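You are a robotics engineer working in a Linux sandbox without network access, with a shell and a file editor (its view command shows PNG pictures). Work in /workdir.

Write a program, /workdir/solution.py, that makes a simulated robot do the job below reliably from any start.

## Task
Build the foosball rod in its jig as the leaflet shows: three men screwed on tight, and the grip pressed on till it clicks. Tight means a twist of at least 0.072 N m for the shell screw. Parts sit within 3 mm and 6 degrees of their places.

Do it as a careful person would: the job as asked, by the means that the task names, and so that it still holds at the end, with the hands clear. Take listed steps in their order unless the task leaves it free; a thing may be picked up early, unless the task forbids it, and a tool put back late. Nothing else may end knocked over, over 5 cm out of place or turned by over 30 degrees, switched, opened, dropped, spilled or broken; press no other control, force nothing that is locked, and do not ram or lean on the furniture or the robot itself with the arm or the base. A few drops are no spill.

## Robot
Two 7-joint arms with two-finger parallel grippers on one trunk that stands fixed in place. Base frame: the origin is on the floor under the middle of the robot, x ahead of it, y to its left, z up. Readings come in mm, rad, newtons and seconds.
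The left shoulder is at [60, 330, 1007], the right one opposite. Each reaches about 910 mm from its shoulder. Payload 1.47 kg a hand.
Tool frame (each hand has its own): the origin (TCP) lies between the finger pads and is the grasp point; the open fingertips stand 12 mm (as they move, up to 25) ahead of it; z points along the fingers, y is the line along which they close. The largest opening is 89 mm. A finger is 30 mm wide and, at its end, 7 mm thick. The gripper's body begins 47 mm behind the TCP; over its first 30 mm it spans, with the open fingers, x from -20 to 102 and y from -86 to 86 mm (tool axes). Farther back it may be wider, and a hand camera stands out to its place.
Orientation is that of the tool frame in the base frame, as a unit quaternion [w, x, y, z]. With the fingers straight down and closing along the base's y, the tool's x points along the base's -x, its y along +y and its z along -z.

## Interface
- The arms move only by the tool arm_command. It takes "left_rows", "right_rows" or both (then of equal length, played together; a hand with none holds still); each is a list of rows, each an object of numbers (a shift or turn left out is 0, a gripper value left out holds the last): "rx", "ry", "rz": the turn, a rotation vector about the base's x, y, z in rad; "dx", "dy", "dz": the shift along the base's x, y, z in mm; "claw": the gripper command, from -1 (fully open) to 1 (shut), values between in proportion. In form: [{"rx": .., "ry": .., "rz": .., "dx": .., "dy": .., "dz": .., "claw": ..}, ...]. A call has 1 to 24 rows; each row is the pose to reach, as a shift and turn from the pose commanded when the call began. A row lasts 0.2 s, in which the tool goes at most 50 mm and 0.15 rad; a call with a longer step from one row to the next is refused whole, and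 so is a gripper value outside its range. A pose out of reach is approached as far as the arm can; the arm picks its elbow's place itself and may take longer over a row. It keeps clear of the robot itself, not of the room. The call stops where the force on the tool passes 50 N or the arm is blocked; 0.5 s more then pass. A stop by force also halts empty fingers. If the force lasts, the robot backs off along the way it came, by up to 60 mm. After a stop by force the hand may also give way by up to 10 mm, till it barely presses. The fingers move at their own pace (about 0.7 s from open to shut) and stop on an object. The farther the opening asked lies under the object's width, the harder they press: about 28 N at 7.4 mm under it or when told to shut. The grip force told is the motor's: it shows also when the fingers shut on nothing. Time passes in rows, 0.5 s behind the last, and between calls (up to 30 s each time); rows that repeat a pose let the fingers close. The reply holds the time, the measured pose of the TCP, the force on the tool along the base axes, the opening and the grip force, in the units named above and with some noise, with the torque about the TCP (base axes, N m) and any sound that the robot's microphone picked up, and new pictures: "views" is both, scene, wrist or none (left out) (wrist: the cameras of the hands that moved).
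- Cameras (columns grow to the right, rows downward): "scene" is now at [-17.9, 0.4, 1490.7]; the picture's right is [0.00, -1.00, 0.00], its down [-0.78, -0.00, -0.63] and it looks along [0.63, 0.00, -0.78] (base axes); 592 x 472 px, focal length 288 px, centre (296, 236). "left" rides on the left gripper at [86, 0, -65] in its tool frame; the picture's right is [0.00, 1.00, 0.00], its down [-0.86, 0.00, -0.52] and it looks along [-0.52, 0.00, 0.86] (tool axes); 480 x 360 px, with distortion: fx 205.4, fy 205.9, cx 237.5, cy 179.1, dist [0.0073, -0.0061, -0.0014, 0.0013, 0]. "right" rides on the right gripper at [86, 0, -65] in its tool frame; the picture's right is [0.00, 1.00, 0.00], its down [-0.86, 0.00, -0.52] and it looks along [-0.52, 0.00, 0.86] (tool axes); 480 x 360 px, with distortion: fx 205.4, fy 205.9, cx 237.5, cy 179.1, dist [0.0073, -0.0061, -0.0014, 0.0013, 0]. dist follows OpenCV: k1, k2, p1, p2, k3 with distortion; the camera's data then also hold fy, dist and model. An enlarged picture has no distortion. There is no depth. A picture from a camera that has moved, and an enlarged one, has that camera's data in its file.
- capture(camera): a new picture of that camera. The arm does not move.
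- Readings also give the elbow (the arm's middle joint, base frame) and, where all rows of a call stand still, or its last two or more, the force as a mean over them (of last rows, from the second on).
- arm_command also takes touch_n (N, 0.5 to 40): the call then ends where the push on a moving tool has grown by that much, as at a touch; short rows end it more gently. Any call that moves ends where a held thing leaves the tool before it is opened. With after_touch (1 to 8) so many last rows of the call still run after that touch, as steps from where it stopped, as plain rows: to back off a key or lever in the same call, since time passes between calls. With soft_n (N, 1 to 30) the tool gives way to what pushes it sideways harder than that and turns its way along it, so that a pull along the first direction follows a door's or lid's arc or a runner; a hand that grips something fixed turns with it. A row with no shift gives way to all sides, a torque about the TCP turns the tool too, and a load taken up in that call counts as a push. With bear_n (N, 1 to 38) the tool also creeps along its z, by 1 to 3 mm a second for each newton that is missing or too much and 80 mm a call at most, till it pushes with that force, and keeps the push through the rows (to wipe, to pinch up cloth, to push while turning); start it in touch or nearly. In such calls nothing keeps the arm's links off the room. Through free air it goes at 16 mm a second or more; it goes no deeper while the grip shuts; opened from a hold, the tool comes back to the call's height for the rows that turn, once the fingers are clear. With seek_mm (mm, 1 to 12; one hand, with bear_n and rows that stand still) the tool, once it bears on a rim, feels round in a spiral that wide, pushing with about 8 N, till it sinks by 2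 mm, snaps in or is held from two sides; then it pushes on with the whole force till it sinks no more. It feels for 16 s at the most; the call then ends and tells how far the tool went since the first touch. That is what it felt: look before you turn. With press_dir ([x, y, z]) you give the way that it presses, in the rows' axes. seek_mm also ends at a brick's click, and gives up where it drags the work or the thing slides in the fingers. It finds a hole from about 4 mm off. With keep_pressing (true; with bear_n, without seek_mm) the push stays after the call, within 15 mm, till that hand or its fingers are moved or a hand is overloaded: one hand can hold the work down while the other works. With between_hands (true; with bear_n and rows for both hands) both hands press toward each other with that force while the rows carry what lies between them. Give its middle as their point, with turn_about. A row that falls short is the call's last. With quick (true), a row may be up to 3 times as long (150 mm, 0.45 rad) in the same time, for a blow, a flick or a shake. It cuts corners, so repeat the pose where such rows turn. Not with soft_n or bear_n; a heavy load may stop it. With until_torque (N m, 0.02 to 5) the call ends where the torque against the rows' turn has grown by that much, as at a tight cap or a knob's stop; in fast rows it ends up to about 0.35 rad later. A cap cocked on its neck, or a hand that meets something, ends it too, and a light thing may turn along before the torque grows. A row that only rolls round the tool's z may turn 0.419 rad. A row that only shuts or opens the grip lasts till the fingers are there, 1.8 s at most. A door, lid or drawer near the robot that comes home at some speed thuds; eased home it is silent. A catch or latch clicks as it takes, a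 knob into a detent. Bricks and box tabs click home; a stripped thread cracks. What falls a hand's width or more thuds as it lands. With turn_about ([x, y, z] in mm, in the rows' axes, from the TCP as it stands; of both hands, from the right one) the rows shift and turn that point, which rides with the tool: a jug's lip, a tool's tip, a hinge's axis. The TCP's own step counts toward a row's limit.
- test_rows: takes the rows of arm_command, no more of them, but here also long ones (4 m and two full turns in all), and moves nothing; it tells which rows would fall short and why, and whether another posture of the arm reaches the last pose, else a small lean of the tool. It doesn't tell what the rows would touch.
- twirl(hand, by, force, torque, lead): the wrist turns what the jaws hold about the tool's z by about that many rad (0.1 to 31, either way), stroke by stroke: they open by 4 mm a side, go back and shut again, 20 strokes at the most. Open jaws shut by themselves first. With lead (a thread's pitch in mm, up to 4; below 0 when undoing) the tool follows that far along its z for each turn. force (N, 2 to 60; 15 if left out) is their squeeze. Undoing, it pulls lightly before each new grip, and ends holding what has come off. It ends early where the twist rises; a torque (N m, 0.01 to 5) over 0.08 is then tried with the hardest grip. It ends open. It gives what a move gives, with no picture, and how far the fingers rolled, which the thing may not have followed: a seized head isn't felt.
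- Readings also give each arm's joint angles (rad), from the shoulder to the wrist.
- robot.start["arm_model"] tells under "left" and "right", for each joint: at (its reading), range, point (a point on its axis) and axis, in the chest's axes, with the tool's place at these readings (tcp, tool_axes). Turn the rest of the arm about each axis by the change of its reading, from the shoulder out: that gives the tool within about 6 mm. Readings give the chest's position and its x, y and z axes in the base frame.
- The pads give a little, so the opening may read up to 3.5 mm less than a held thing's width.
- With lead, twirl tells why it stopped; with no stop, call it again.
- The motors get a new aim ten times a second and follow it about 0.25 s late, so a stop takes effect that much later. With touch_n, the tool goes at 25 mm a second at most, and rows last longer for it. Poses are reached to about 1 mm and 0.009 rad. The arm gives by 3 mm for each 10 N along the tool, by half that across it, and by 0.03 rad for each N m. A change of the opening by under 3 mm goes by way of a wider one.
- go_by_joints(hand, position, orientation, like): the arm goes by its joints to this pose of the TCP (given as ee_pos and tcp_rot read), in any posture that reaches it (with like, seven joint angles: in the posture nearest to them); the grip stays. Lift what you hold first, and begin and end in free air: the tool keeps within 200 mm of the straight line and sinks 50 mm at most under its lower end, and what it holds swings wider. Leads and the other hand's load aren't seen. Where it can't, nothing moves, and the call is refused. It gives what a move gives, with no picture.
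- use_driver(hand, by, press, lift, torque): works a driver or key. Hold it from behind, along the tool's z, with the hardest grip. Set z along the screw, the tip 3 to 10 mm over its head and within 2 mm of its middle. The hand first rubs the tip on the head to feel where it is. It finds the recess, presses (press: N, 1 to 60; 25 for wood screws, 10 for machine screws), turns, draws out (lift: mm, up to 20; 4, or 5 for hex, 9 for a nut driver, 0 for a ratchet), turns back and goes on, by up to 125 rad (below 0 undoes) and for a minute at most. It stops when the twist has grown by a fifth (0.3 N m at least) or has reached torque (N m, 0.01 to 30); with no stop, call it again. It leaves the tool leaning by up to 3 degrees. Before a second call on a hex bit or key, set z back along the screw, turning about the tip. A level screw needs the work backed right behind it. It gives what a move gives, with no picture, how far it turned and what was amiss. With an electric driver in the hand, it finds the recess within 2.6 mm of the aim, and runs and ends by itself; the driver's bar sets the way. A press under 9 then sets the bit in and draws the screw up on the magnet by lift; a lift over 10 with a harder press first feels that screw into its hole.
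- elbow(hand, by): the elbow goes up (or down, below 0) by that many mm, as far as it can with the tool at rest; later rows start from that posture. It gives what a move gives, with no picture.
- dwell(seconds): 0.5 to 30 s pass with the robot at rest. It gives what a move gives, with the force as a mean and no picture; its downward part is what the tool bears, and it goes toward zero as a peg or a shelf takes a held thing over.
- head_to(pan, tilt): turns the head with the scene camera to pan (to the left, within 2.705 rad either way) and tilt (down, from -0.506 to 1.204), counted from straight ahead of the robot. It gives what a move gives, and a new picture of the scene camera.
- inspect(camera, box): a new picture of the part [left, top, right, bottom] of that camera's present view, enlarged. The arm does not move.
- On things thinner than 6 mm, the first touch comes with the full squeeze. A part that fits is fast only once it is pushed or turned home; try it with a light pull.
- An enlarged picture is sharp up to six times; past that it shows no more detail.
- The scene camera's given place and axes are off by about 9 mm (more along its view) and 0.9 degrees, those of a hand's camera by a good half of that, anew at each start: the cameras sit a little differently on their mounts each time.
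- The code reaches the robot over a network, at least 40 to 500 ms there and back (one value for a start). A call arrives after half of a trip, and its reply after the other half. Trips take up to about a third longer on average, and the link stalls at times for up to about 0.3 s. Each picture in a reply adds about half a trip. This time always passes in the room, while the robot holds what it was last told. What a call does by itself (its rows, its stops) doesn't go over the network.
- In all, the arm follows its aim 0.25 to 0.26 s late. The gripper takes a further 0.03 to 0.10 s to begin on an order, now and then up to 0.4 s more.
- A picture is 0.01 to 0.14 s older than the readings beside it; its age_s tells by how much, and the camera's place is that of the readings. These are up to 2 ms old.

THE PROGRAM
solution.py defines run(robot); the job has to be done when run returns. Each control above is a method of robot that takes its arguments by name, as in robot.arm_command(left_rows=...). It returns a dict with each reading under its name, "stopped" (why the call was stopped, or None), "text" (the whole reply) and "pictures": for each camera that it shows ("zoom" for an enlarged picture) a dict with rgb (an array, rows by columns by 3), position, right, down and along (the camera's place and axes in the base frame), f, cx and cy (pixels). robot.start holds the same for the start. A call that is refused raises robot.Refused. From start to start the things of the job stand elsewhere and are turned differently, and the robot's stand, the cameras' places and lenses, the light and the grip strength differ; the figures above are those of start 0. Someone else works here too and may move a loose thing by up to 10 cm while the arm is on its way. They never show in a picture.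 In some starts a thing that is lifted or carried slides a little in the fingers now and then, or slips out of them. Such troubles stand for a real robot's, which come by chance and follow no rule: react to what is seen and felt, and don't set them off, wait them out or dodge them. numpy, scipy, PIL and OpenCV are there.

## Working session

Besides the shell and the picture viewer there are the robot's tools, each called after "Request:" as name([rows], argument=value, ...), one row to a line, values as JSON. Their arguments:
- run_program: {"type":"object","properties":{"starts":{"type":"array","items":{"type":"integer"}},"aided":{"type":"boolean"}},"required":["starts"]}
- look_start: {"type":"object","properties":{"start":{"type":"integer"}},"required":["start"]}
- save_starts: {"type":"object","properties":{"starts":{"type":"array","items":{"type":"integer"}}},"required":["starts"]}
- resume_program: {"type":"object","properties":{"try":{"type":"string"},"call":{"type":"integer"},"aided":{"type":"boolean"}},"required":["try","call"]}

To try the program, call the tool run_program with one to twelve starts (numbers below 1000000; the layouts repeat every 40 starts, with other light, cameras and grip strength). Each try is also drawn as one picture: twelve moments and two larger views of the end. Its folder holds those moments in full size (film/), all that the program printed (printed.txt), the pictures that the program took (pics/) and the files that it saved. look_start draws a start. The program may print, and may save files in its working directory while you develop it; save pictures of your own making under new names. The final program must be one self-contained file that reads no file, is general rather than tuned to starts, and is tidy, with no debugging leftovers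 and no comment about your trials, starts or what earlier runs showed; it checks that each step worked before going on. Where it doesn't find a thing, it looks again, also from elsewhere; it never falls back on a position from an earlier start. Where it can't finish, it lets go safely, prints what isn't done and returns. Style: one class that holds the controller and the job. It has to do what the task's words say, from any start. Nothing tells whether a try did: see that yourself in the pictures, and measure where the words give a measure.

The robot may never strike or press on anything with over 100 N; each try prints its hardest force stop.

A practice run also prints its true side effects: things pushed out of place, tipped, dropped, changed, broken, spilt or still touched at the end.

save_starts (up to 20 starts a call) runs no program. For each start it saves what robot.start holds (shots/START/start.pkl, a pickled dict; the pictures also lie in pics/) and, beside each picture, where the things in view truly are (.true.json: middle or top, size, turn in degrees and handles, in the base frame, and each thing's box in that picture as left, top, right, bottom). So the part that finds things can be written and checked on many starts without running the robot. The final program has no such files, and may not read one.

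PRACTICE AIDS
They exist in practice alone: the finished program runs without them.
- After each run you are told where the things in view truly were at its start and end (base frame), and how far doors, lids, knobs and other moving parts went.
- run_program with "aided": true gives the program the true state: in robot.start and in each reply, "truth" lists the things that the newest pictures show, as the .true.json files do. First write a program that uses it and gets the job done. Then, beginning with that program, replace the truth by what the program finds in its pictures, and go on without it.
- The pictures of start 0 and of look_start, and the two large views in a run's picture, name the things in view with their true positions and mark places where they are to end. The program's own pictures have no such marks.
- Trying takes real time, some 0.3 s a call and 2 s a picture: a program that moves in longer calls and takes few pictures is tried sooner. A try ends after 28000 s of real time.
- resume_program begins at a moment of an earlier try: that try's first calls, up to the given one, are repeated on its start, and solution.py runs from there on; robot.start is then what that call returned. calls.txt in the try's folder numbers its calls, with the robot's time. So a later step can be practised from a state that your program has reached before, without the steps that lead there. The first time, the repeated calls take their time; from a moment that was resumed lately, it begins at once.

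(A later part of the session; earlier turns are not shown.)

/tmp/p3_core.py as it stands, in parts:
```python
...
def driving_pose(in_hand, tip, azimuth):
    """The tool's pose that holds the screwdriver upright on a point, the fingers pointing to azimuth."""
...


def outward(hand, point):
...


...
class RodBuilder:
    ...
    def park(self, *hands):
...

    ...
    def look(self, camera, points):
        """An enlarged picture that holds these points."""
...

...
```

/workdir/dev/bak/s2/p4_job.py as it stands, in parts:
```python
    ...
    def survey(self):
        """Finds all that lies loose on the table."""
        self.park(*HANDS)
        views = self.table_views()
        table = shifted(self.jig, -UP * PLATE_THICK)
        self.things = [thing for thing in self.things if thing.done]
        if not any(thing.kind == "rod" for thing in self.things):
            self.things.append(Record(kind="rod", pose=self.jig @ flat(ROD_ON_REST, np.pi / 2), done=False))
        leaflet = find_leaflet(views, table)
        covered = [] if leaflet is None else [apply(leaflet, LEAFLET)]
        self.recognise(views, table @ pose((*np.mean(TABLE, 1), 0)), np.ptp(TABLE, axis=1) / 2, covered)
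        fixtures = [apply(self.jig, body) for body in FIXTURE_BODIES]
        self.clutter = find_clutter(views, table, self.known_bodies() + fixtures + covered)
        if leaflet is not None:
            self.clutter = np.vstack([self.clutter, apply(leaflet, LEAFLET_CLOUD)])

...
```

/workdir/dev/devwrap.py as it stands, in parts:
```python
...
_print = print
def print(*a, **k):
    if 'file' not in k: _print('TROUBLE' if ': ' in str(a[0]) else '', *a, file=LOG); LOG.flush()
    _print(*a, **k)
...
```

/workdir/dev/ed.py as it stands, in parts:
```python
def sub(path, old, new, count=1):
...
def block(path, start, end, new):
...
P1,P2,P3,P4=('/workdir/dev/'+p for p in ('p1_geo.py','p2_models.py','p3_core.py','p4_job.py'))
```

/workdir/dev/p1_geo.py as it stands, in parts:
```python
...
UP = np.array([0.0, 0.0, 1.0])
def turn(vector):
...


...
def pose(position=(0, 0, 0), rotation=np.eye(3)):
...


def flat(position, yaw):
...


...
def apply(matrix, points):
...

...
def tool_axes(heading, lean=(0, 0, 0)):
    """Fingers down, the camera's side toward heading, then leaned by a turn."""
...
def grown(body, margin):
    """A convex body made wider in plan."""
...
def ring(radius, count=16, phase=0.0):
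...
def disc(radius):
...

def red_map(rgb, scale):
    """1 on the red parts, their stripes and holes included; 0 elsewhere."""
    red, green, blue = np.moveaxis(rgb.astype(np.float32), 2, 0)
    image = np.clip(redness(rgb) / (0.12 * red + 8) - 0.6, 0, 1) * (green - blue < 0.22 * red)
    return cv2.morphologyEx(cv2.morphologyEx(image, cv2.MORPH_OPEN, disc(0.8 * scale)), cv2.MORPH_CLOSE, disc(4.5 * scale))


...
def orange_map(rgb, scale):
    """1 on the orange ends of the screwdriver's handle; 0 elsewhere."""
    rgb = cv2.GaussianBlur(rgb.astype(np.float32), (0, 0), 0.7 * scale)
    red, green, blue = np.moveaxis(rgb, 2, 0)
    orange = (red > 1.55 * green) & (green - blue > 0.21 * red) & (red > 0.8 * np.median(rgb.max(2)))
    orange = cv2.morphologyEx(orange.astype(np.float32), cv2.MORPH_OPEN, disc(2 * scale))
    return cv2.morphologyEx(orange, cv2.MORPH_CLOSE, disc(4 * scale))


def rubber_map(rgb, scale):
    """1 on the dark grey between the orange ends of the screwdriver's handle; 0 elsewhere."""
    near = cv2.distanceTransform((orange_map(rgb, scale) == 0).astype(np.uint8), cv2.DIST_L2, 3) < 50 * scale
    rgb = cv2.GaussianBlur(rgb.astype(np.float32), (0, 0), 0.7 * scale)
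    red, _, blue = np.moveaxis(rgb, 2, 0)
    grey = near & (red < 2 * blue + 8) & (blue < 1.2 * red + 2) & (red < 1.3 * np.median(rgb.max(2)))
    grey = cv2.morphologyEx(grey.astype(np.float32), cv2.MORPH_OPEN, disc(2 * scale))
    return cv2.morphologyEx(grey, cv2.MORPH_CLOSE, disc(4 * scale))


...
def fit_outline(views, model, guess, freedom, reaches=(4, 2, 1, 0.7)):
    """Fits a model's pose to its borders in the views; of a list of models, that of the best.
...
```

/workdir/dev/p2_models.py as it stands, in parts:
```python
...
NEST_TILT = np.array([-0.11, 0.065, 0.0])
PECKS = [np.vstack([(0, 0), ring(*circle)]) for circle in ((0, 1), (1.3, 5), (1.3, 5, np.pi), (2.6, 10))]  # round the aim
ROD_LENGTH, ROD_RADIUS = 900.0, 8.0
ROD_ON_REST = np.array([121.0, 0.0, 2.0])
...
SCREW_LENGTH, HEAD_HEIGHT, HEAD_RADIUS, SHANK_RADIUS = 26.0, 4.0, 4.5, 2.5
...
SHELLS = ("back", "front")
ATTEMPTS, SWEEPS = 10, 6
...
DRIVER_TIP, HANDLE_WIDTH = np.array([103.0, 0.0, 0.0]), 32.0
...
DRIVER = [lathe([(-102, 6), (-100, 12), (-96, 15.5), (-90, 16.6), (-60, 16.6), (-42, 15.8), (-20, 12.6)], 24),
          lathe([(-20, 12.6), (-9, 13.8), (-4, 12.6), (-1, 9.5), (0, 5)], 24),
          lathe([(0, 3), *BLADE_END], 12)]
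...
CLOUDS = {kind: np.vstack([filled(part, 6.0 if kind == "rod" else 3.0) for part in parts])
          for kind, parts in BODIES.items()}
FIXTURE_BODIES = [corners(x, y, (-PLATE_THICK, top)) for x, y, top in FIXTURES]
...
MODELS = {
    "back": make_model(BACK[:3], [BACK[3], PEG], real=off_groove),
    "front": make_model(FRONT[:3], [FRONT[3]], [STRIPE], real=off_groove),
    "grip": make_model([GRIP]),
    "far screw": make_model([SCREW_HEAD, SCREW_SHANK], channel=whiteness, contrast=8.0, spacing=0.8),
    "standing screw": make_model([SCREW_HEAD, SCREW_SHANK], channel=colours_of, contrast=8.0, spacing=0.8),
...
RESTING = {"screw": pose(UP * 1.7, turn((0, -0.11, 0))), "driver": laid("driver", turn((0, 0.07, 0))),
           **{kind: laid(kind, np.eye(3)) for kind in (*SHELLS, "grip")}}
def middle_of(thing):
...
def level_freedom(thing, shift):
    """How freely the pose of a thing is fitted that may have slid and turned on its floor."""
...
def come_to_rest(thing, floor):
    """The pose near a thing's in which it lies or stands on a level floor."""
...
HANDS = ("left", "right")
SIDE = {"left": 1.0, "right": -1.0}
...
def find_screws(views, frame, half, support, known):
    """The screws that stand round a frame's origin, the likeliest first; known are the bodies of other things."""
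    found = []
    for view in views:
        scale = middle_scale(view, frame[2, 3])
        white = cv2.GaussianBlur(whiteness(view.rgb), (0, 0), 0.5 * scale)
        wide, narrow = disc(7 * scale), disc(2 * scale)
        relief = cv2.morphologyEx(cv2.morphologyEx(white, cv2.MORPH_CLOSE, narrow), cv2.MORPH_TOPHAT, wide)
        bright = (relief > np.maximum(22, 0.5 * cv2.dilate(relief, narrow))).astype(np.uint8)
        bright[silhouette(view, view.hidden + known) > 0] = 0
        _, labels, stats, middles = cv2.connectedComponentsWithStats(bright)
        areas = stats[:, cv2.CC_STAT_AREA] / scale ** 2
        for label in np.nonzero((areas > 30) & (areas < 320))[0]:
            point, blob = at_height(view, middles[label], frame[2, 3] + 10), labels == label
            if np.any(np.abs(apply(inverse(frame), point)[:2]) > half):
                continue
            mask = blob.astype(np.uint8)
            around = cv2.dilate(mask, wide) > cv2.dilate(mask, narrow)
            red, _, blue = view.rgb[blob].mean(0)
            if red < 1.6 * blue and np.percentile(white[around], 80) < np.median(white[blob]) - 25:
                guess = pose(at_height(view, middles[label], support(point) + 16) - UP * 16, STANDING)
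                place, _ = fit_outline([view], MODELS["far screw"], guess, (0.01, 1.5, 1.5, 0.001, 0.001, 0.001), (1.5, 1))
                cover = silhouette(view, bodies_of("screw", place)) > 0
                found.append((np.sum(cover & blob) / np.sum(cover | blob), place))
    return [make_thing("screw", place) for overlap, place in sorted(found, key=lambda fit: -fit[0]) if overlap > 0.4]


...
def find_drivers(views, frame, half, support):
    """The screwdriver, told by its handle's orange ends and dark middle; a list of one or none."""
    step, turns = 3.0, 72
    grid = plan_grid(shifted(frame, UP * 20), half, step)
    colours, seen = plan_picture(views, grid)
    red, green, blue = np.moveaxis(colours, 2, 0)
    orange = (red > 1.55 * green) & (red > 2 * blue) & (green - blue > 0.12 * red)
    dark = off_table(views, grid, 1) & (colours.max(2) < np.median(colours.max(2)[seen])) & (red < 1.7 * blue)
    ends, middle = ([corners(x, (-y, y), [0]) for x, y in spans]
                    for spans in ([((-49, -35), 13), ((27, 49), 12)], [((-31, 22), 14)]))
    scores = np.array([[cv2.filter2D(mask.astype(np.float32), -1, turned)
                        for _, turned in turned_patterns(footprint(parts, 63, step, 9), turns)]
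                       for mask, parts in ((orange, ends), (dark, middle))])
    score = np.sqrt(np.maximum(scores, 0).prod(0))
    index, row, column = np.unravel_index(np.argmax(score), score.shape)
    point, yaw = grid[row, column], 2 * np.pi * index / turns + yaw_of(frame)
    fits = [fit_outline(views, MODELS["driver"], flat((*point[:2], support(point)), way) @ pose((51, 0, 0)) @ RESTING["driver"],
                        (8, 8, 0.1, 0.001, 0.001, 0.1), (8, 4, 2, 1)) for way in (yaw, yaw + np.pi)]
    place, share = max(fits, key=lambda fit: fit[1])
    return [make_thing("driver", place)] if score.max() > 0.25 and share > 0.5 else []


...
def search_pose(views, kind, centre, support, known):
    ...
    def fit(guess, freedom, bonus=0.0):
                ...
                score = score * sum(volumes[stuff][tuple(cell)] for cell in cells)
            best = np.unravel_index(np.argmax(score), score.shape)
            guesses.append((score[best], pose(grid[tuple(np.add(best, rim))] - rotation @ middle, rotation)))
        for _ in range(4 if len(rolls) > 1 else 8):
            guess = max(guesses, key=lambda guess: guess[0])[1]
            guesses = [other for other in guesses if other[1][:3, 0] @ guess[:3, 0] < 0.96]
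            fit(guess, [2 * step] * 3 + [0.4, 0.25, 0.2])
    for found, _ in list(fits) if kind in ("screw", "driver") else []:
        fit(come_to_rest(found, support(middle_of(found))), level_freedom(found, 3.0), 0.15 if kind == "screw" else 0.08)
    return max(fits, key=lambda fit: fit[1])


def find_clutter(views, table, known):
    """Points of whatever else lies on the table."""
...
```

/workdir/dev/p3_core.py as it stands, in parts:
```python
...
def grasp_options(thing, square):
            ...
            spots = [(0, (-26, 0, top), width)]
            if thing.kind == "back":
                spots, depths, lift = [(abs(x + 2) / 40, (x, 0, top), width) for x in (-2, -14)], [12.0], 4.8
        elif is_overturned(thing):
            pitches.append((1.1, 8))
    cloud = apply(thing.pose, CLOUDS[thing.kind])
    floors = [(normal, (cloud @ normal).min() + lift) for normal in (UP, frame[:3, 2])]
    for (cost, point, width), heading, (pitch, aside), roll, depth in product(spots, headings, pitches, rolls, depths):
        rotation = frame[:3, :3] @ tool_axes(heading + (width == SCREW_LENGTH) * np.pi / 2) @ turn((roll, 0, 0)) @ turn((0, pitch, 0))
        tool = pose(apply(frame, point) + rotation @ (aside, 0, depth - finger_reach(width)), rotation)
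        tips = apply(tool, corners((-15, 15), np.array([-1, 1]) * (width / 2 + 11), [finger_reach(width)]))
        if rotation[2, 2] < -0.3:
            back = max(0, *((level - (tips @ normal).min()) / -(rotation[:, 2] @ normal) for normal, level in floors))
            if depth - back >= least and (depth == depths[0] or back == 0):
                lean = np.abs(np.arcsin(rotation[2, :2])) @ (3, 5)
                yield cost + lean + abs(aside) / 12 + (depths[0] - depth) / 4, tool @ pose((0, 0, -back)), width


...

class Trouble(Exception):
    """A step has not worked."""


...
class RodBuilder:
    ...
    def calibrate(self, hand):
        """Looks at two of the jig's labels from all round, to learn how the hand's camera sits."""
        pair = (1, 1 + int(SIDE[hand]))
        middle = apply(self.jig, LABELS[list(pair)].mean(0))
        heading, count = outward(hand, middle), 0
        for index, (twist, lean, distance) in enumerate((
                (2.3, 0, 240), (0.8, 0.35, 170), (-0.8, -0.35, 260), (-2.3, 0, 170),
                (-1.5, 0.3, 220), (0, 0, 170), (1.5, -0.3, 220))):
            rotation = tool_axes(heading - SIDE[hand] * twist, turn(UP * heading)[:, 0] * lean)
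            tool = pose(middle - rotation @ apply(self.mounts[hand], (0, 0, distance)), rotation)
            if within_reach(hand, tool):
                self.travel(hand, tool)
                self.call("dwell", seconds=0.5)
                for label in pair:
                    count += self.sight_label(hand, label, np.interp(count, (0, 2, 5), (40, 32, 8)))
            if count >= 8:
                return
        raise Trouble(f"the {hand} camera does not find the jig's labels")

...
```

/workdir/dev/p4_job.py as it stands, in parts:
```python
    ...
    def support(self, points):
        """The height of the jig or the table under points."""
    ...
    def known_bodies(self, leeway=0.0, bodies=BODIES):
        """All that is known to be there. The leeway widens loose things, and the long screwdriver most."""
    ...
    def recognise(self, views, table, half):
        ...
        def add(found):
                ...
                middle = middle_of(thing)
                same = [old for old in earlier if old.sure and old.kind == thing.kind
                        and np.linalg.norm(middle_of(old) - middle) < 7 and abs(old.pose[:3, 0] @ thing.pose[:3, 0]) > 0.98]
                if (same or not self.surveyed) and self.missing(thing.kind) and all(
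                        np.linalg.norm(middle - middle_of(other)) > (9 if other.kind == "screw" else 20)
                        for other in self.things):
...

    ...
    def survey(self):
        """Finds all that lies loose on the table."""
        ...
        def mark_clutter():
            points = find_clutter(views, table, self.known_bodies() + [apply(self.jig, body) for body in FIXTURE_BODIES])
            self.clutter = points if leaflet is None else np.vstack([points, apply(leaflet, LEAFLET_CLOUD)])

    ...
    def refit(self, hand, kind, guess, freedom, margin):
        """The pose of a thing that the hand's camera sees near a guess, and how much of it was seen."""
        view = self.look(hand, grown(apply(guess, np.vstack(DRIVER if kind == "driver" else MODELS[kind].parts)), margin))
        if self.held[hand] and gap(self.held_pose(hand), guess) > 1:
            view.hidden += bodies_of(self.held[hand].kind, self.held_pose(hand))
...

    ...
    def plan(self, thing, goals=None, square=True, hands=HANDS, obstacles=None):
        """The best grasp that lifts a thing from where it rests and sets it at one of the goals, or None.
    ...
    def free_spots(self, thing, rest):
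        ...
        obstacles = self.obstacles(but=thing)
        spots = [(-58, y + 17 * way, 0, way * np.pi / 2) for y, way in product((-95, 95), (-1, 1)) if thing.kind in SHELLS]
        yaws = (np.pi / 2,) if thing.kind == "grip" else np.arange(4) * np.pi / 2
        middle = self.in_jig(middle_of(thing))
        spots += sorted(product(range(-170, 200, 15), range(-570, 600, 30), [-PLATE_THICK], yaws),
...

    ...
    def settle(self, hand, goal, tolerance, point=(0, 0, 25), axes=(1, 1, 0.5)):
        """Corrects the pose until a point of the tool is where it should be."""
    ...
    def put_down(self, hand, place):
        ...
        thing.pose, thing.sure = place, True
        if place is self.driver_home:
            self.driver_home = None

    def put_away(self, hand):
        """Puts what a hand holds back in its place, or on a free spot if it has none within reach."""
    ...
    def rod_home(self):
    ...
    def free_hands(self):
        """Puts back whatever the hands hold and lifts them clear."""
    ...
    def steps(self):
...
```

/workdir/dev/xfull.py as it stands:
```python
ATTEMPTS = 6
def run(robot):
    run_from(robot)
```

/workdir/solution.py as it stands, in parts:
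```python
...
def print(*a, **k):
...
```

```bash
cd /workdir/dev; sed -n 461,930p p4_job.py
```

```text
        self.nudge(hand, -UP * 24, step=2, touch_n=force)
        height = self.tool(hand)[2, 3] - tool[2, 3]
        self.nudge(hand, UP * 30, step=15)
        return height

    # ------------------------------------------------------------------ shells

    def home(self, nest):
        return self.jig @ pose((0, nest, SHELL_THICK))

    def tuck_in(self, hand, home):
        """Dips a corner of the held back shell into its nest, slides it to the rails and levels it."""
        axes = home[:3, :3]
        tilted = home @ pose(NEST_CORNER, turn(NEST_TILT)) @ pose(-NEST_CORNER) @ inverse(self.held[hand].in_hand)
        for inset in (2.5, 4.0):
            start = shifted(tilted, axes @ (-inset - 0.5, -inset, 6))
            self.go({hand: start}, step=10)
            self.settle(hand, start, 0.8)
            self.nudge(hand, -UP * 9, step=1.5, touch_n=2.5)
            if (self.tool(hand) - tilted)[2, 3] < 2.4:
                for axis in (1, 0):
                    self.nudge(hand, axes[:, axis] * 9, step=1, touch_n=3)
                rows = [make_row(pose(), pose(axes @ (0.6, 0.6, 0), turn(axes @ NEST_TILT * -share)))
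                        for share in np.linspace(0, 1, 7)]
                corner = apply(self.held_pose(hand), NEST_CORNER) - self.tool(hand)[:3, 3]
                self.call("arm_command", **{hand + "_rows": rows}, turn_about=corner.tolist(), touch_n=8)
                self.nudge(hand, -UP * 8, step=1, touch_n=5)
                self.check_load()
                if (self.held_pose(hand) - home)[2, 3] < 2.0:
                    return True
            self.nudge(hand, UP * 8, step=3)
        return False

    def seat_shell(self, kind, nest):
        home = self.home(nest)
        taken = cKDTree(apply(home, CLOUDS[kind]))
        self.clear_away(lambda thing: taken.query(apply(thing.pose, CLOUDS[thing.kind]))[0].min() < 12)
        plan = self.fetch(kind, goals=[(0, home)])
        hand, shell = plan.hand, plan.thing
        for pecks in PECKS:
            self.carry(hand, shifted(home, UP * 30 + self.jig[:3, 1] * 65 * (-np.sign(nest) or SIDE[hand])))
            self.look_in_hand(hand)
            self.go({hand: shifted(home, UP * 30) @ inverse(shell.in_hand)})
            if self.tuck_in(hand, home) if kind == "back" else self.slide_in(hand, home, -UP, 6.0, pecks):
                break
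        else:
            raise Trouble(f"the {NAMES[kind]} does not sink into its place")
        self.let_go(hand)
        seen = self.refit(hand, kind, home, (2, 2, 2, 0.1, 0.1, 0.05), 8)
        error = inverse(home) @ seen.pose
        if (seen.share < 0.6 or np.abs(error[:2, 3]).max() > 3 or np.abs(turn_vector(error[:3, :3])).max() > 0.06
                or kind == "front" and self.feel_height(hand, apply(home, (-2, 0, SHELL_THICK)), 10) > 2.0):
            shell.pose = seen.pose
            self.set_aside([shell], goals=[(0, home)])
            raise Trouble(f"the {NAMES[kind]} did not lie flat in its place")
        shell.pose, shell.done = home, True

    # --------------------------------------------------------------------- rod

    def rod_rest(self):
        return self.jig @ flat(ROD_ON_REST, np.pi / 2)

    def rod_home(self):
        return self.jig @ flat((0, STOP_FACE - ROD_LENGTH / 2, SHELL_THICK), np.pi / 2)

    def goals_of(self, kind):
        if kind == "grip":
            return [(0, self.rod_home() @ pose((-(ROD_LENGTH + GRIP_LENGTH) / 2 - 10, 0, 0)))]
        if kind == "screw":
            return self.screw_goals(NESTS[1])
        return [(0, self.home(nest)) for nest in NESTS]

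    def is_by_rod(self, thing):
        """Whether the rod, once in the jig, would cover a thing or hem it in."""
        x, y, z = self.in_jig(apply(thing.pose, CLOUDS[thing.kind])).T
        distance = np.abs(x[np.abs(y) < ROD_LENGTH / 2 + 12]).min(initial=99)
        return distance < (32 if z.max() > 2 else 13) or distance < 40 and not self.plan(
            thing, square=False, obstacles=np.vstack([self.obstacles(but=thing), apply(self.rod_home(), CLOUDS["rod"])]))

    def rod_grasp(self, hand, rod, roll):
        """Where along the rod a hand has most room: its poses where the rod lies and in the jig."""
        obstacles, options = tree_of(self.obstacles(but=rod)), []
        for along in np.arange(310, 391, 10) * SIDE[hand]:
            tools = [place @ pose((along, 0, 0), tool_axes((hand == "right") * np.pi, (-angle, 0, 0)))
                     @ pose((0, 0, 8.5 - finger_reach(2 * ROD_RADIUS)))
                     for place, angle in ((rod.pose, roll), (self.rod_home(), 0))]
            room = min(self.clearance(tools[0], 34, obstacles), self.clearance(tools[1], 26, obstacles))
            if min(reach_margin(hand, tool) for tool in tools) > 15:
                options.append((min(room, 8) - abs(abs(along) - 340) / 100, tools))
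        return max(options, key=lambda option: option[0], default=(None, None))[1]

    def check_rod(self, place, margin):
        """Whether the left hand's camera sees the rod's bumper where it is with the rod at a place."""
        seen = self.refit("left", "bumper", place, (8, 2, 1, 0.001, 0.001, 0.001), margin)
        return seen.share > 0.5 and gap(seen.pose, place) < 4.5

    def take_rod(self, rod):
        """Grips the rod with both hands; gives their poses for the rod in the jig."""
        for roll in np.arange(0, 0.6, 0.06):
            grasps = {hand: self.rod_grasp(hand, rod, roll) for hand in HANDS}
            if all(grasps.values()):
                break
        else:
            raise Trouble("the rod is out of reach")
        starts, ends = ({hand: grasps[hand][i] for hand in HANDS} for i in (0, 1))
        for hand in HANDS:
            self.travel(hand, raised(hand, starts[hand], 50), 36, alone=False)
        rod.sure = False
        if not self.check_rod(rod.pose, 16):
            raise Trouble("the rod is not where it was")
        self.go(all_shifted(starts, UP * 20), step=15, hold=1)
        for hand in HANDS:
            self.settle(hand, shifted(starts[hand], UP * 20), 1.0)
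        self.move(starts, step=5, touch_n=5)
        if any(gap(self.tool(hand), starts[hand]) > 5 for hand in HANDS):
            raise Trouble("the fingers landed on something at the rod")
        for hand in HANDS:
            self.settle(hand, starts[hand], 0.7)
        self.set_opening(0, *HANDS)
        if any(abs(self.opening(hand) - 2 * ROD_RADIUS) > 3 for hand in HANDS):
            raise Trouble("the fingers did not get the rod")
        for hand in HANDS:
            self.held[hand] = Record(kind="rod", in_hand=inverse(self.tool(hand)) @ rod.pose,
                                     gripped_width=self.opening(hand))
        return ends

    def carry_rod(self, ends):
        """Brings the rod over the grooves, with its bumper at the stop."""
        along, tools = self.jig[:3, 1], {hand: self.tool(hand) for hand in HANDS}
        self.go({hand: shifted(tool, UP * (28 + (ends[hand] - tool)[2, 3])) for hand, tool in tools.items()}, step=10)
        self.go(all_shifted(ends, UP * 28 - along * 8), step=15)
        self.go(all_shifted(ends, UP * 10 - along * 8), step=8, hold=1)
        stopped = self.move(all_shifted(ends, UP * 10 + along * 20), step=1.5, touch_n=4)
        self.check_load()
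        if not stopped:
            raise Trouble("the rod does not meet the stop")
        beyond = {hand: along @ (self.tool(hand) - ends[hand])[:3, 3] - 0.4 for hand in HANDS}
        for hand in HANDS:
            self.settle(hand, shifted(ends[hand], along * beyond[hand] + UP * 8), 0.6)
        self.check_load()

    def release_rod(self):
        """Lowers the rod until it rests, and takes the hands off it."""
        holding = [hand for hand in HANDS if self.held[hand] and self.opening(hand) > ROD_RADIUS]
        self.held = dict.fromkeys(HANDS)
        if holding:
            rows = [make_row(pose(), pose(-UP * depth)) for depth in np.r_[1:11] * 1.2]
            for _ in range(5):
                if self.call("arm_command", **{hand + "_rows": rows for hand in holding}, touch_n=5)["stopped"]:
                    break
        self.set_opening(26, *HANDS)
        self.go({hand: shifted(self.tool(hand), UP * 50) for hand in HANDS}, step=15)

    def lay_rod(self):
        for nest in NESTS:
            if not any(thing.done and gap(thing.pose, self.home(nest)) < 1 for thing in self.things):
                self.seat_shell("back", nest)
        self.clear_away(self.is_by_rod)
        rod = self.loose("rod")[0]
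        ends = self.take_rod(rod)
        try:
            self.carry_rod(ends)
        finally:
            self.release_rod()
        if not self.check_rod(self.rod_home(), 8):
            raise Trouble("the rod does not lie in the grooves against the stop")
        rod.pose, rod.done = self.rod_home(), True

    # ------------------------------------------------------------------ screws

    def screw_goals(self, nest):
        hole = apply(self.home(nest), HOLE)
        return [(0, pose(hole - UP * 8, turn(UP * angle) @ STANDING)) for angle in np.arange(12) * np.pi / 6]

    def locate_hole(self, hand, nest):
        """The top of a man's screw hole, as this hand's camera sees it."""
        seen = self.refit(hand, "front", shifted(self.home(nest), UP * 0.7), (1.5, 1.5, 0.05, 0.001, 0.001, 0.02), 6)
        if seen.share < 0.5:
            raise Trouble("the man is not to be seen in his nest")
        return apply(seen.pose, HOLE)

    def stand_over(self, nest):
        """Takes the nearer hand over a man's screw hole; gives that hand and the hole."""
        hole = apply(self.home(nest), HOLE)
        tools = {hand: pose(hole + UP * finger_reach(17), tool_axes(outward(hand, hole))) for hand in HANDS}
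        hand = max(HANDS, key=lambda hand: reach_margin(hand, tools[hand]))
        self.travel(hand, raised(hand, tools[hand], 35), 30)
        return hand, self.locate_hole(hand, nest)

    def feel_for_screw(self, nest):
        """Feels whether a screw sticks out of a man's hole, and takes note of what is so."""
        hand, hole = self.stand_over(nest)
        felt = 2.5 < 8 + self.feel_height(hand, hole + UP * 8, 3) < 20
        self.things = [thing for thing in self.things if thing.kind != "screw" or not (felt or thing.done)
                       or np.linalg.norm((middle_of(thing) - hole)[:2]) > 15]
        if felt:
            self.things.append(make_thing("screw", pose(hole - UP * 20, STANDING), done=True))
        return felt

    def insert_screw(self, nest):
        plan = self.fetch("screw", goals=self.screw_goals(nest))
        self.holes_tried.add(nest)
        for pecks in PECKS:
            self.carry(plan.hand, shifted(plan.goal, UP * 16))
            self.look_in_hand(plan.hand)
            place = pose(self.locate_hole(plan.hand, nest) - UP * 12, plan.goal[:3, :3])
            if self.slide_in(plan.hand, place, -UP, 12.0, pecks):
                self.let_go(plan.hand)
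                return
        raise Trouble("the screw does not go into its hole")

    def start_screw(self, nest):
        """Puts a screw into a man's hole, unless one has fallen or been put there, and runs it down."""
        if not (nest in self.holes_tried and self.feel_for_screw(nest)):
            try:
                self.insert_screw(nest)
            except Slipped as slip:
                print(slip)
            if not self.feel_for_screw(nest):
                raise Trouble("no screw stands in the hole")
        self.run_down(nest)

    def run_down(self, nest):
        """Turns a screw down to the shell with the fingers."""
        hand, hole = self.stand_over(nest)
        hole[2] += self.feel_height(hand, hole, 3, opening=17)
        tool = pose(hole + UP * finger_reach(17), tool_axes(outward(hand, hole)))
        for index, (clear, by, lead) in enumerate([(5.0, 18.8, 0.6), (3.0, 18.8, 0.5)] + [(1.5, 9.0, 0.01)] * 5):
            self.go({hand: shifted(tool, UP * 16)}, opening=17, hold=2)
            self.go({hand: shifted(tool, UP * clear)}, step=4)
            self.settle(hand, shifted(tool, UP * clear), 0.6, axes=(0.7, 0.7, 1))
            firm = {"force": 60, "torque": 0.1} if index >= 2 else {}
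            seated = self.call("twirl", hand=hand, by=by, lead=lead, **firm)["stopped"]
            self.nudge(hand, UP * 15)
            self.go({hand: shifted(tool, UP * 20)})
            if firm:
                proud = self.feel_height(hand, hole, 3) - HEAD_HEIGHT
                if proud < 0.7 and seated:
                    break
        if not -1.5 < proud < 1.2:
            raise Trouble("the screw's head has not come down on the shell")

    def driver_tip(self, hand):
        return apply(self.held_pose(hand), DRIVER_TIP)

    def twist_felt(self, hand, head):
        """The torque that the screw puts up against the screwdriver; a high one is read several times."""
        values = []
        while True:
            arm = (head - self.tool(hand)[:3, 3]) / 1000
            values.append(self.readings[hand + "_ft_torque"][2] - np.cross(arm, self.force(hand))[2])
            if len(values) == 6 or abs(np.mean(values)) < 0.4 * TWIST:
                return np.mean(values)
            self.call("dwell", seconds=0.5)

    def turn_driver(self, hand, head, angle):
        """Circles clockwise round a screw while pressing the screwdriver into it."""
        angles = np.linspace(0, angle, int(abs(angle) / 0.04) + 2)[1:]
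        self.call("arm_command", **{hand + "_rows": [make_row(pose(), flat((0, 0, 0), -a)) for a in angles]},
                  bear_n=10, press_dir=[0, 0, -1], keep_pressing=True,
                  turn_about=(head - self.tool(hand)[:3, 3]).tolist())
        self.check_load()

    def sweep(self, hand, head, last):
        """Turns the screw until the fingers point to an azimuth; tells whether it became tight on the way."""
        twist = 0.0
        for _ in range(14):
            left = wrap(azimuth_of(self.tool(hand)) - last)
            if left < 0.08 or twist >= TWIST:
                break
            self.turn_driver(hand, head, min(left, 0.3 if twist < 0.7 * TWIST else 0.2))
            if np.linalg.norm(self.driver_tip(hand) - head) > 7 or np.hypot(*self.force(hand)[:2]) > 5:
                break
            twist = self.twist_felt(hand, head)
        if twist > 0.4 * TWIST:
            self.turn_driver(hand, head, -min(twist / WIND_UP, 0.2))
        return twist >= TWIST

    def set_driver(self, hand, nest, azimuth):
        """Sets the screwdriver's tip into the screw's recess, and gives that place."""
        driver, head = self.held[hand], apply(self.home(nest), HOLE) + UP * HEAD_HEIGHT
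        for _ in range(3):
            self.circle(hand, apply(self.jig, (-55, nest + 70 * (-np.sign(nest) or SIDE[hand]), 42)), outward(hand, head))
            self.look_in_hand(hand)
            blade = self.refit(hand, "blade", self.held_pose(hand), (0.1, 0.3, 0.3, 0.001, 0.012, 0.012), 2.5)
            if blade.share > 0.6:
                driver.in_hand = inverse(self.tool(hand)) @ blade.pose
            self.circle(hand, head + UP * 12, azimuth)
            head = self.locate_hole(hand, nest) + UP * HEAD_HEIGHT
            self.circle(hand, head + UP * 5, azimuth)
            self.settle(hand, driving_pose(driver.in_hand, head + UP * 4, azimuth), 0.5, apply(driver.in_hand, DRIVER_TIP))
            self.nudge(hand, -UP * 14, step=1, touch_n=3)
            early = self.driver_tip(hand)[2] - head[2]
            if abs(early) < 2.5:
                return head
            driver.in_hand = driver.in_hand @ pose((early * (1 if early > 0 else 0.5), 0, 0))
            self.nudge(hand, UP * 14)
        raise Trouble("the screwdriver's tip does not find the screw")

    def draw_driver(self, hand, head):
        """Takes the push off and lifts the tip out of the recess, rocking it where it sticks."""
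        clear = self.driver_tip(hand)[2] + 4.5
        self.nudge(hand, UP * 16, step=2, touch_n=3)
        for _ in range(8):
            if self.driver_tip(hand)[2] > clear:
                return
            slack = np.clip(self.twist_felt(hand, head) / WIND_UP, -0.15, 0.15)
            rows = [make_row(pose(), flat(UP * 0.35 * i, slack * min(i / 3, 1) + 0.04 * np.sin(i * np.pi / 3)))
                    for i in range(1, 25)]
            self.call("arm_command", **{hand + "_rows": rows}, touch_n=3,
                      turn_about=(head - self.tool(hand)[:3, 3]).tolist())
        raise Trouble("the screwdriver sticks in the screw")

    def hold_upright(self, hand, head, upright):
        """Swings the screwdriver, over the jig, between slanting and standing above a screw."""
        heading = outward(hand, head)
        slanting = pose(head + turn(UP * heading) @ (20, 0, 170), tool_axes(heading) @ turn((0, 0.4, 0)))
        if upright:
            self.travel(hand, slanting)
            self.swing_to(hand, driving_pose(self.held[hand].in_hand, head + UP * 60, heading), wrist_bend=-0.7)
        else:
            self.nudge(hand, UP * 25, step=8)
            self.circle(hand, head + UP * 50, heading)
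            self.swing_to(hand, slanting)

    def circle(self, hand, tip, azimuth):
        """Brings the upright screwdriver's tip to a point, with the hand going round it."""
        start, first, in_hand = self.driver_tip(hand), azimuth_of(self.tool(hand)), self.held[hand].in_hand
        change = wrap(azimuth - first)
        count = min(int(max(abs(change) / 0.1, np.linalg.norm(tip - start) / 15)) + 3, 23)
        self.follow(hand, [driving_pose(in_hand, start + share * (tip - start), first + share * change)
                           for share in np.r_[np.linspace(0, 1, count + 1)[1:], 1]])
        self.check_load()

    def tighten(self, nest):
        head = apply(self.home(nest), HOLE) + UP * HEAD_HEIGHT
        spans = {hand: driving_span(hand, head) for hand in HANDS}
        hands = [hand for hand in HANDS if spans[hand] > min(max(spans.values()), 1.0) - 0.07]
        plan = self.fetch("driver", hands=hands)
        hand, heading = plan.hand, outward(plan.hand, head)
        self.hold_upright(hand, head, True)
        try:
            for _ in range(SWEEPS):
                head = self.set_driver(hand, nest, heading + spans[hand])
                tight = self.sweep(hand, head, heading - spans[hand])
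                self.draw_driver(hand, head)
                if tight:
                    break
            else:
                raise Trouble("the screw does not get tight")
            self.locate_hole(hand, nest)
        finally:
            if self.held[hand]:
                self.hold_upright(hand, head, False)
        self.put_away(hand)

    def return_driver(self):
        if self.driver_home is not None:
            plan = self.fetch("driver", goals=[(0, self.driver_home)], square=False)
            self.put_down(plan.hand, plan.goal)

    # -------------------------------------------------------------------- grip

    def find_mouth(self, grip):
        """Looks at the grip's ends, and turns its frame so that x points to the open one."""
        contrasts = [0.1, 0.1]
        for index in (0, 1):
            end = flat((0, 0, 0), index * np.pi) @ pose((GRIP_LENGTH / 2, 0, 0))
            hand = self.view_from((grip.pose @ end)[:3, 3], (grip.pose @ end)[:3, 0], 190)
            if hand:
                view = self.look_closely(hand, grip)
                contrasts[index] = bore_contrast(view, grip.pose @ end)
        if contrasts[0] == contrasts[1]:
            raise Trouble("the grip's open end is not to be seen")
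        grip.pose = grip.pose @ flat((0, 0, 0), np.argmax(contrasts) * np.pi)

    def press_grip(self):
        rod = self.rod_home()
        along, mouth = rod[:3, 0], (GRIP_LENGTH / 2, 0, 0)
        for grip in self.find("grip"):
            self.find_mouth(grip)
        plan = self.fetch("grip", goals=self.goals_of("grip"))
        hand, grip = plan.hand, plan.thing
        for pecks in PECKS:
            self.carry(hand, plan.goal)
            self.look_in_hand(hand)
            if self.slide_in(hand, plan.goal @ pose((20, 0, 0)), along, 11.0, pecks, mouth):
                break
        else:
            raise Trouble("the grip does not go on the rod")
        self.heard = ""
        self.nudge(hand, along * (GRIP_DEPTH - 14), step=4, touch_n=8)
        for _ in range(8):
            if self.heard or -self.force(hand) @ along > 22:
                break
            self.nudge(hand, along * 3, step=1)
        depth = apply(inverse(rod), apply(self.held_pose(hand), mouth))[0] + ROD_LENGTH / 2
        self.nudge(hand, -along * max(-self.force(hand) @ along, 0) * 0.2)
        if not self.heard and not self.nudge(hand, -along * (depth + 15), step=4, touch_n=8):
            raise Trouble("the grip has not clicked home")
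        self.let_go(hand)
        if depth < GRIP_DEPTH - 5:
            raise Trouble("the grip sticks part of the way")
        grip.done = True

    # --------------------------------------------------------------------- job

    def prepare(self):
        self.park(*HANDS)
        self.locate_jig()
        for hand in HANDS:
            self.calibrate(hand)
        self.survey()

    def free_hands(self):
        """Puts back whatever the hands hold and lifts them clear."""
        for hand in HANDS:
            if self.held[hand]:
                self.put_away(hand)
            elif self.readings[hand + "_grasp_force"] > 5 and self.opening(hand) > 3:
                self.set_opening(self.opening(hand) + 8, hand)
                self.nudge(hand, UP * 45, step=10)

    def attempt(self, name, step):
        for tries in range(ATTEMPTS):
            try:
                if tries:
                    self.free_hands()
                    if self.jig is not None:
                        self.survey()
                step()
                return True
            except (Trouble, self.robot.Refused) as trouble:
                print(f"{name}: {trouble}")
        return False

    def steps(self):
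        right, middle, left = ((name, nest) for name, nest in zip(("right", "middle", "left"), NESTS))
        yield "finding the jig", self.prepare
        for name, nest in (left, middle, right):
            yield f"the {name} back shell", partial(self.seat_shell, "back", nest)
        yield "the rod", self.lay_rod
        for name, nest in (right, middle, left):
            yield f"the {name} front shell", partial(self.seat_shell, "front", nest)
        for name, nest in (middle, left, right):
            yield f"starting the {name} screw", partial(self.start_screw, nest)
            yield f"tightening the {name} screw", partial(self.tighten, nest)
        yield "putting the screwdriver back", self.return_driver
        yield "the grip", self.press_grip

    def run(self):
        steps = list(self.steps())
        while steps and self.attempt(*steps[0]):
            steps.pop(0)
        try:
            self.free_hands()
            self.park(*HANDS)
        except (Trouble, self.robot.Refused) as trouble:
            print(f"clearing the hands: {trouble}")
        print("Not done: " + "; ".join(name for name, _ in steps) if steps else "The rod is built.")
```

```bash
cd /workdir/dev; cat ed.py; ./mkfinal.sh; awk 'length>120{print FILENAME":"FNR": "length}' p1_geo.py p2_models.py p3_core.py p4_job.py; python3 - <<'E'
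import ast,re,collections
src=open('/workdir/solution.py').read(); t=ast.parse(src)
cnt=collections.Counter(re.findall(r'[A-Za-z_]\w*',src))
for n in ast.walk(t):
    if isinstance(n,(ast.FunctionDef,ast.ClassDef)) and cnt[n.name]<2: print('unused def',n.name)
    if isinstance(n,ast.Name) and isinstance(n.ctx,ast.Store) and cnt[n.id]<2: print('unused name',n.id,n.lineno)
    if isinstance(n,ast.alias) and cnt[(n.asname or n.name)]<2: print('unused import',n.name)
for f in ast.walk(t):
    if isinstance(f,ast.FunctionDef):
        loads={n.id for n in ast.walk(f) if isinstance(n,ast.Name) and isinstance(n.ctx,ast.Load)}
        st={n.id for n in ast.walk(f) if isinstance(n,ast.Name) and isinstance(n.ctx,ast.Store)}|{a.arg for a in f.args.args}
        for x in st-loads-{'_'}: print('unused local',f.name,x)
for k in ("far screw","standing screw","shank","blade","rod end","bumper"): print(k,src.count('"'+k+'"'))
E
python3 -m pyflakes --version 2>&1 | head -1
```

```text
def sub(path, old, new, count=1):
    s=open(path).read()
    assert s.count(old)>=1, (path, old)
    assert count!=1 or s.count(old)==1, ('many', old)
    open(path,'w').write(s.replace(old,new))
def block(path, start, end, new):
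    s=open(path).read()
    i=s.index(start); j=s.index(end,i) if end else len(s)
    open(path,'w').write(s[:i]+new+s[j:])
P1,P2,P3,P4=('/workdir/dev/'+p for p in ('p1_geo.py','p2_models.py','p3_core.py','p4_job.py'))
p1_geo.py:245: 123
p2_models.py:16: 122
p2_models.py:428: 123
p2_models.py:485: 128
p2_models.py:550: 121
p3_core.py:86: 134
p4_job.py:31: 124
p4_job.py:122: 121
p4_job.py:161: 122
p4_job.py:227: 123
p4_job.py:538: 121
p4_job.py:743: 122
p4_job.py:751: 123
unused def __init__
unused local calibrate index
far screw 2
standing screw 2
shank 2
blade 2
rod end 2
bumper 3
python3.13: No module named pyflakes
```

```bash
cd /workdir/dev; cat > e24.py <<'E'
from ed import *
sub(P1, '''    return cv2.morphologyEx(cv2.morphologyEx(image, cv2.MORPH_OPEN, disc(0.8 * scale)), cv2.MORPH_CLOSE, disc(4.5 * scale))
''', '''    return smoothed(image, 0.8 * scale, 4.5 * scale)
''')
sub(P1, '''def red_map(rgb, scale):''', '''def smoothed(mask, speck, crack):
    """A mask without the specks and cracks up to these radii."""
    mask = cv2.morphologyEx(mask.astype(np.float32), cv2.MORPH_OPEN, disc(speck))
    return cv2.morphologyEx(mask, cv2.MORPH_CLOSE, disc(crack))


def red_map(rgb, scale):''')
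sub(P1, '''    orange = cv2.morphologyEx(orange.astype(np.float32), cv2.MORPH_OPEN, disc(2 * scale))
    return cv2.morphologyEx(orange, cv2.MORPH_CLOSE, disc(4 * scale))
''', '''    return smoothed(orange, 2 * scale, 4 * scale)
''')
sub(P1, '''    grey = cv2.morphologyEx(grey.astype(np.float32), cv2.MORPH_OPEN, disc(2 * scale))
    return cv2.morphologyEx(grey, cv2.MORPH_CLOSE, disc(4 * scale))
''', '''    return smoothed(grey, 2 * scale, 4 * scale)
''')
sub(P2, '''PECKS = [np.vstack([(0, 0), ring(*circle)]) for circle in ((0, 1), (1.3, 5), (1.3, 5, np.pi), (2.6, 10))]  # round the aim
''', '''PECKS = [np.vstack([(0, 0), ring(*circle)])  # where to feel for an opening, round after round
         for circle in ((0, 1), (1.3, 5), (1.3, 5, np.pi), (2.6, 10))]
''')
sub(P2, '''                place, _ = fit_outline([view], MODELS["far screw"], guess, (0.01, 1.5, 1.5, 0.001, 0.001, 0.001), (1.5, 1))
''', '''                place, _ = fit_outline([view], MODELS["far screw"], guess,
                                       (0.01, 1.5, 1.5, 0.001, 0.001, 0.001), (1.5, 1))
''')
sub(P2, '''    fits = [fit_outline(views, MODELS["driver"], flat((*point[:2], support(point)), way) @ pose((51, 0, 0)) @ RESTING["driver"],
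                        (8, 8, 0.1, 0.001, 0.001, 0.1), (8, 4, 2, 1)) for way in (yaw, yaw + np.pi)]
''', '''    guesses = [flat((*point[:2], support(point)), way) @ pose((51, 0, 0)) @ RESTING["driver"]
               for way in (yaw, yaw + np.pi)]
    fits = [fit_outline(views, MODELS["driver"], guess, (8, 8, 0.1, 0.001, 0.001, 0.1), (8, 4, 2, 1))
            for guess in guesses]
''')
sub(P2, '''        fit(come_to_rest(found, support(middle_of(found))), level_freedom(found, 3.0), 0.15 if kind == "screw" else 0.08)
''', '''        level = come_to_rest(found, support(middle_of(found)))
        fit(level, level_freedom(found, 3.0), 0.15 if kind == "screw" else 0.08)
''')
sub(P3, '''        rotation = frame[:3, :3] @ tool_axes(heading + (width == SCREW_LENGTH) * np.pi / 2) @ turn((roll, 0, 0)) @ turn((0, pitch, 0))
''', '''        upright = tool_axes(heading + (width == SCREW_LENGTH) * np.pi / 2)
        rotation = frame[:3, :3] @ upright @ turn((roll, 0, 0)) @ turn((0, pitch, 0))
''')
sub(P3, '''        for index, (twist, lean, distance) in enumerate((
                (2.3, 0, 240), (0.8, 0.35, 170), (-0.8, -0.35, 260), (-2.3, 0, 170),
                (-1.5, 0.3, 220), (0, 0, 170), (1.5, -0.3, 220))):
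''', '''        for twist, lean, distance in ((2.3, 0, 240), (0.8, 0.35, 170), (-0.8, -0.35, 260), (-2.3, 0, 170),
                                      (-1.5, 0.3, 220), (0, 0, 170), (1.5, -0.3, 220)):
''')
sub(P4, '''                same = [old for old in earlier if old.sure and old.kind == thing.kind
                        and np.linalg.norm(middle_of(old) - middle) < 7 and abs(old.pose[:3, 0] @ thing.pose[:3, 0]) > 0.98]
''', '''                same = [old for old in earlier if old.sure and old.kind == thing.kind
                        and np.linalg.norm(middle_of(old) - middle) < 7
                        and abs(old.pose[:3, 0] @ thing.pose[:3, 0]) > 0.98]
''')
sub(P4, '''            points = find_clutter(views, table, self.known_bodies() + [apply(self.jig, body) for body in FIXTURE_BODIES])
''', '''            fixtures = [apply(self.jig, body) for body in FIXTURE_BODIES]
            points = find_clutter(views, table, self.known_bodies() + fixtures)
''')
sub(P4, '''        view = self.look(hand, grown(apply(guess, np.vstack(DRIVER if kind == "driver" else MODELS[kind].parts)), margin))
''', '''        parts = DRIVER if kind == "driver" else MODELS[kind].parts
        view = self.look(hand, grown(apply(guess, np.vstack(parts)), margin))
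''')
sub(P4, '''        spots = [(-58, y + 17 * way, 0, way * np.pi / 2) for y, way in product((-95, 95), (-1, 1)) if thing.kind in SHELLS]
''', '''        spots = [(-58, y + 17 * way, 0, way * np.pi / 2)
                 for y, way in product((-95, 95), (-1, 1)) if thing.kind in SHELLS]
''')
sub(P4, '''        return distance < (32 if z.max() > 2 else 13) or distance < 40 and not self.plan(
            thing, square=False, obstacles=np.vstack([self.obstacles(but=thing), apply(self.rod_home(), CLOUDS["rod"])]))
''', '''        if distance < (32 if z.max() > 2 else 13):
            return True
        obstacles = np.vstack([self.obstacles(but=thing), apply(self.rod_home(), CLOUDS["rod"])])
        return distance < 40 and not self.plan(thing, square=False, obstacles=obstacles)
''')
sub(P4, '''        for _ in range(3):
            self.circle(hand, apply(self.jig, (-55, nest + 70 * (-np.sign(nest) or SIDE[hand]), 42)), outward(hand, head))
''', '''        over_plain_wood = apply(self.jig, (-55, nest + 70 * (-np.sign(nest) or SIDE[hand]), 42))
        for _ in range(3):
            self.circle(hand, over_plain_wood, outward(hand, head))
''')
sub(P4, '''            self.settle(hand, driving_pose(driver.in_hand, head + UP * 4, azimuth), 0.5, apply(driver.in_hand, DRIVER_TIP))
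''', '''            self.settle(hand, driving_pose(driver.in_hand, head + UP * 4, azimuth), 0.5,
                        apply(driver.in_hand, DRIVER_TIP))
''')
sub(P4, '''        if place is self.driver_home:
            self.driver_home = None
''', '''        if place is self.driver_home:
            thing.sure = self.refit(hand, "driver", place, level_freedom(thing, 6.0), 12).share > 0.5
            self.driver_home = None if thing.sure else place
''')
sub(P4, '''            self.put_down(plan.hand, plan.goal)

    # -------------------------------------------------------------------- grip''', '''            self.put_down(plan.hand, plan.goal)
        if self.driver_home is not None:
            raise Trouble("the screwdriver has not stayed in its place")

    # -------------------------------------------------------------------- grip''')
block(P4, '''    def attempt(self, name, step):''', '''    def steps(self):''', '''    def withdraw(self):
        self.free_hands()
        self.park(*HANDS)

    def attempt(self, name, step):
        """Runs a step until it works; before each new try the hands are freed and the table is looked over."""
        for tries in range(ATTEMPTS):
            try:
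                if tries:
                    self.free_hands()
                    if self.jig is not None:
                        self.survey()
                step()
                return True
            except (Trouble, self.robot.Refused, *FIT_ERRORS) as trouble:
                print(f"{name}: {trouble}")
        return False

''')
block(P4, '''        try:
            self.free_hands()
            self.park(*HANDS)
''', None, '''        undone = [name for name, _ in steps]
        if not self.attempt("clearing the hands", self.withdraw):
            undone.append("clearing the hands")
        print("Not done: " + "; ".join(undone) if undone else "The rod is built.")
''')
sub(P3, '''class Trouble(Exception):''', '''FIT_ERRORS = (ValueError, IndexError, cv2.error)  # what a fit raises on a picture that shows too little


class Trouble(Exception):''')
sub('/workdir/dev/devwrap.py', '''    if 'file' not in k: _print(''', '''    if sys.exc_info()[0] and issubclass(sys.exc_info()[0], FIT_ERRORS): _print('FITERROR', traceback.format_exc(), file=LOG); _print('FITERROR')
    if 'file' not in k: _print(''')
E
python3 e24.py; awk 'length>120{print FILENAME":"FNR": "length}' p1_geo.py p2_models.py p3_core.py p4_job.py; tail -45 p4_job.py; echo 'def run(robot):
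    run_from(robot)' > xfull.py; ./mk.sh xfull.py; cd ..; python3 -c "import solution"
```

```text
                self.put_away(hand)
            elif self.readings[hand + "_grasp_force"] > 5 and self.opening(hand) > 3:
                self.set_opening(self.opening(hand) + 8, hand)
                self.nudge(hand, UP * 45, step=10)

    def withdraw(self):
        self.free_hands()
        self.park(*HANDS)

    def attempt(self, name, step):
        """Runs a step until it works; before each new try the hands are freed and the table is looked over."""
        for tries in range(ATTEMPTS):
            try:
                if tries:
                    self.free_hands()
                    if self.jig is not None:
                        self.survey()
                step()
                return True
            except (Trouble, self.robot.Refused, *FIT_ERRORS) as trouble:
                print(f"{name}: {trouble}")
        return False

    def steps(self):
        right, middle, left = ((name, nest) for name, nest in zip(("right", "middle", "left"), NESTS))
        yield "finding the jig", self.prepare
        for name, nest in (left, middle, right):
            yield f"the {name} back shell", partial(self.seat_shell, "back", nest)
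        yield "the rod", self.lay_rod
        for name, nest in (right, middle, left):
            yield f"the {name} front shell", partial(self.seat_shell, "front", nest)
        for name, nest in (middle, left, right):
            yield f"starting the {name} screw", partial(self.start_screw, nest)
            yield f"tightening the {name} screw", partial(self.tighten, nest)
        yield "putting the screwdriver back", self.return_driver
        yield "the grip", self.press_grip

    def run(self):
        steps = list(self.steps())
        while steps and self.attempt(*steps[0]):
            steps.pop(0)
        undone = [name for name, _ in steps]
        if not self.attempt("clearing the hands", self.withdraw):
            undone.append("clearing the hands")
        print("Not done: " + "; ".join(undone) if undone else "The rod is built.")
```

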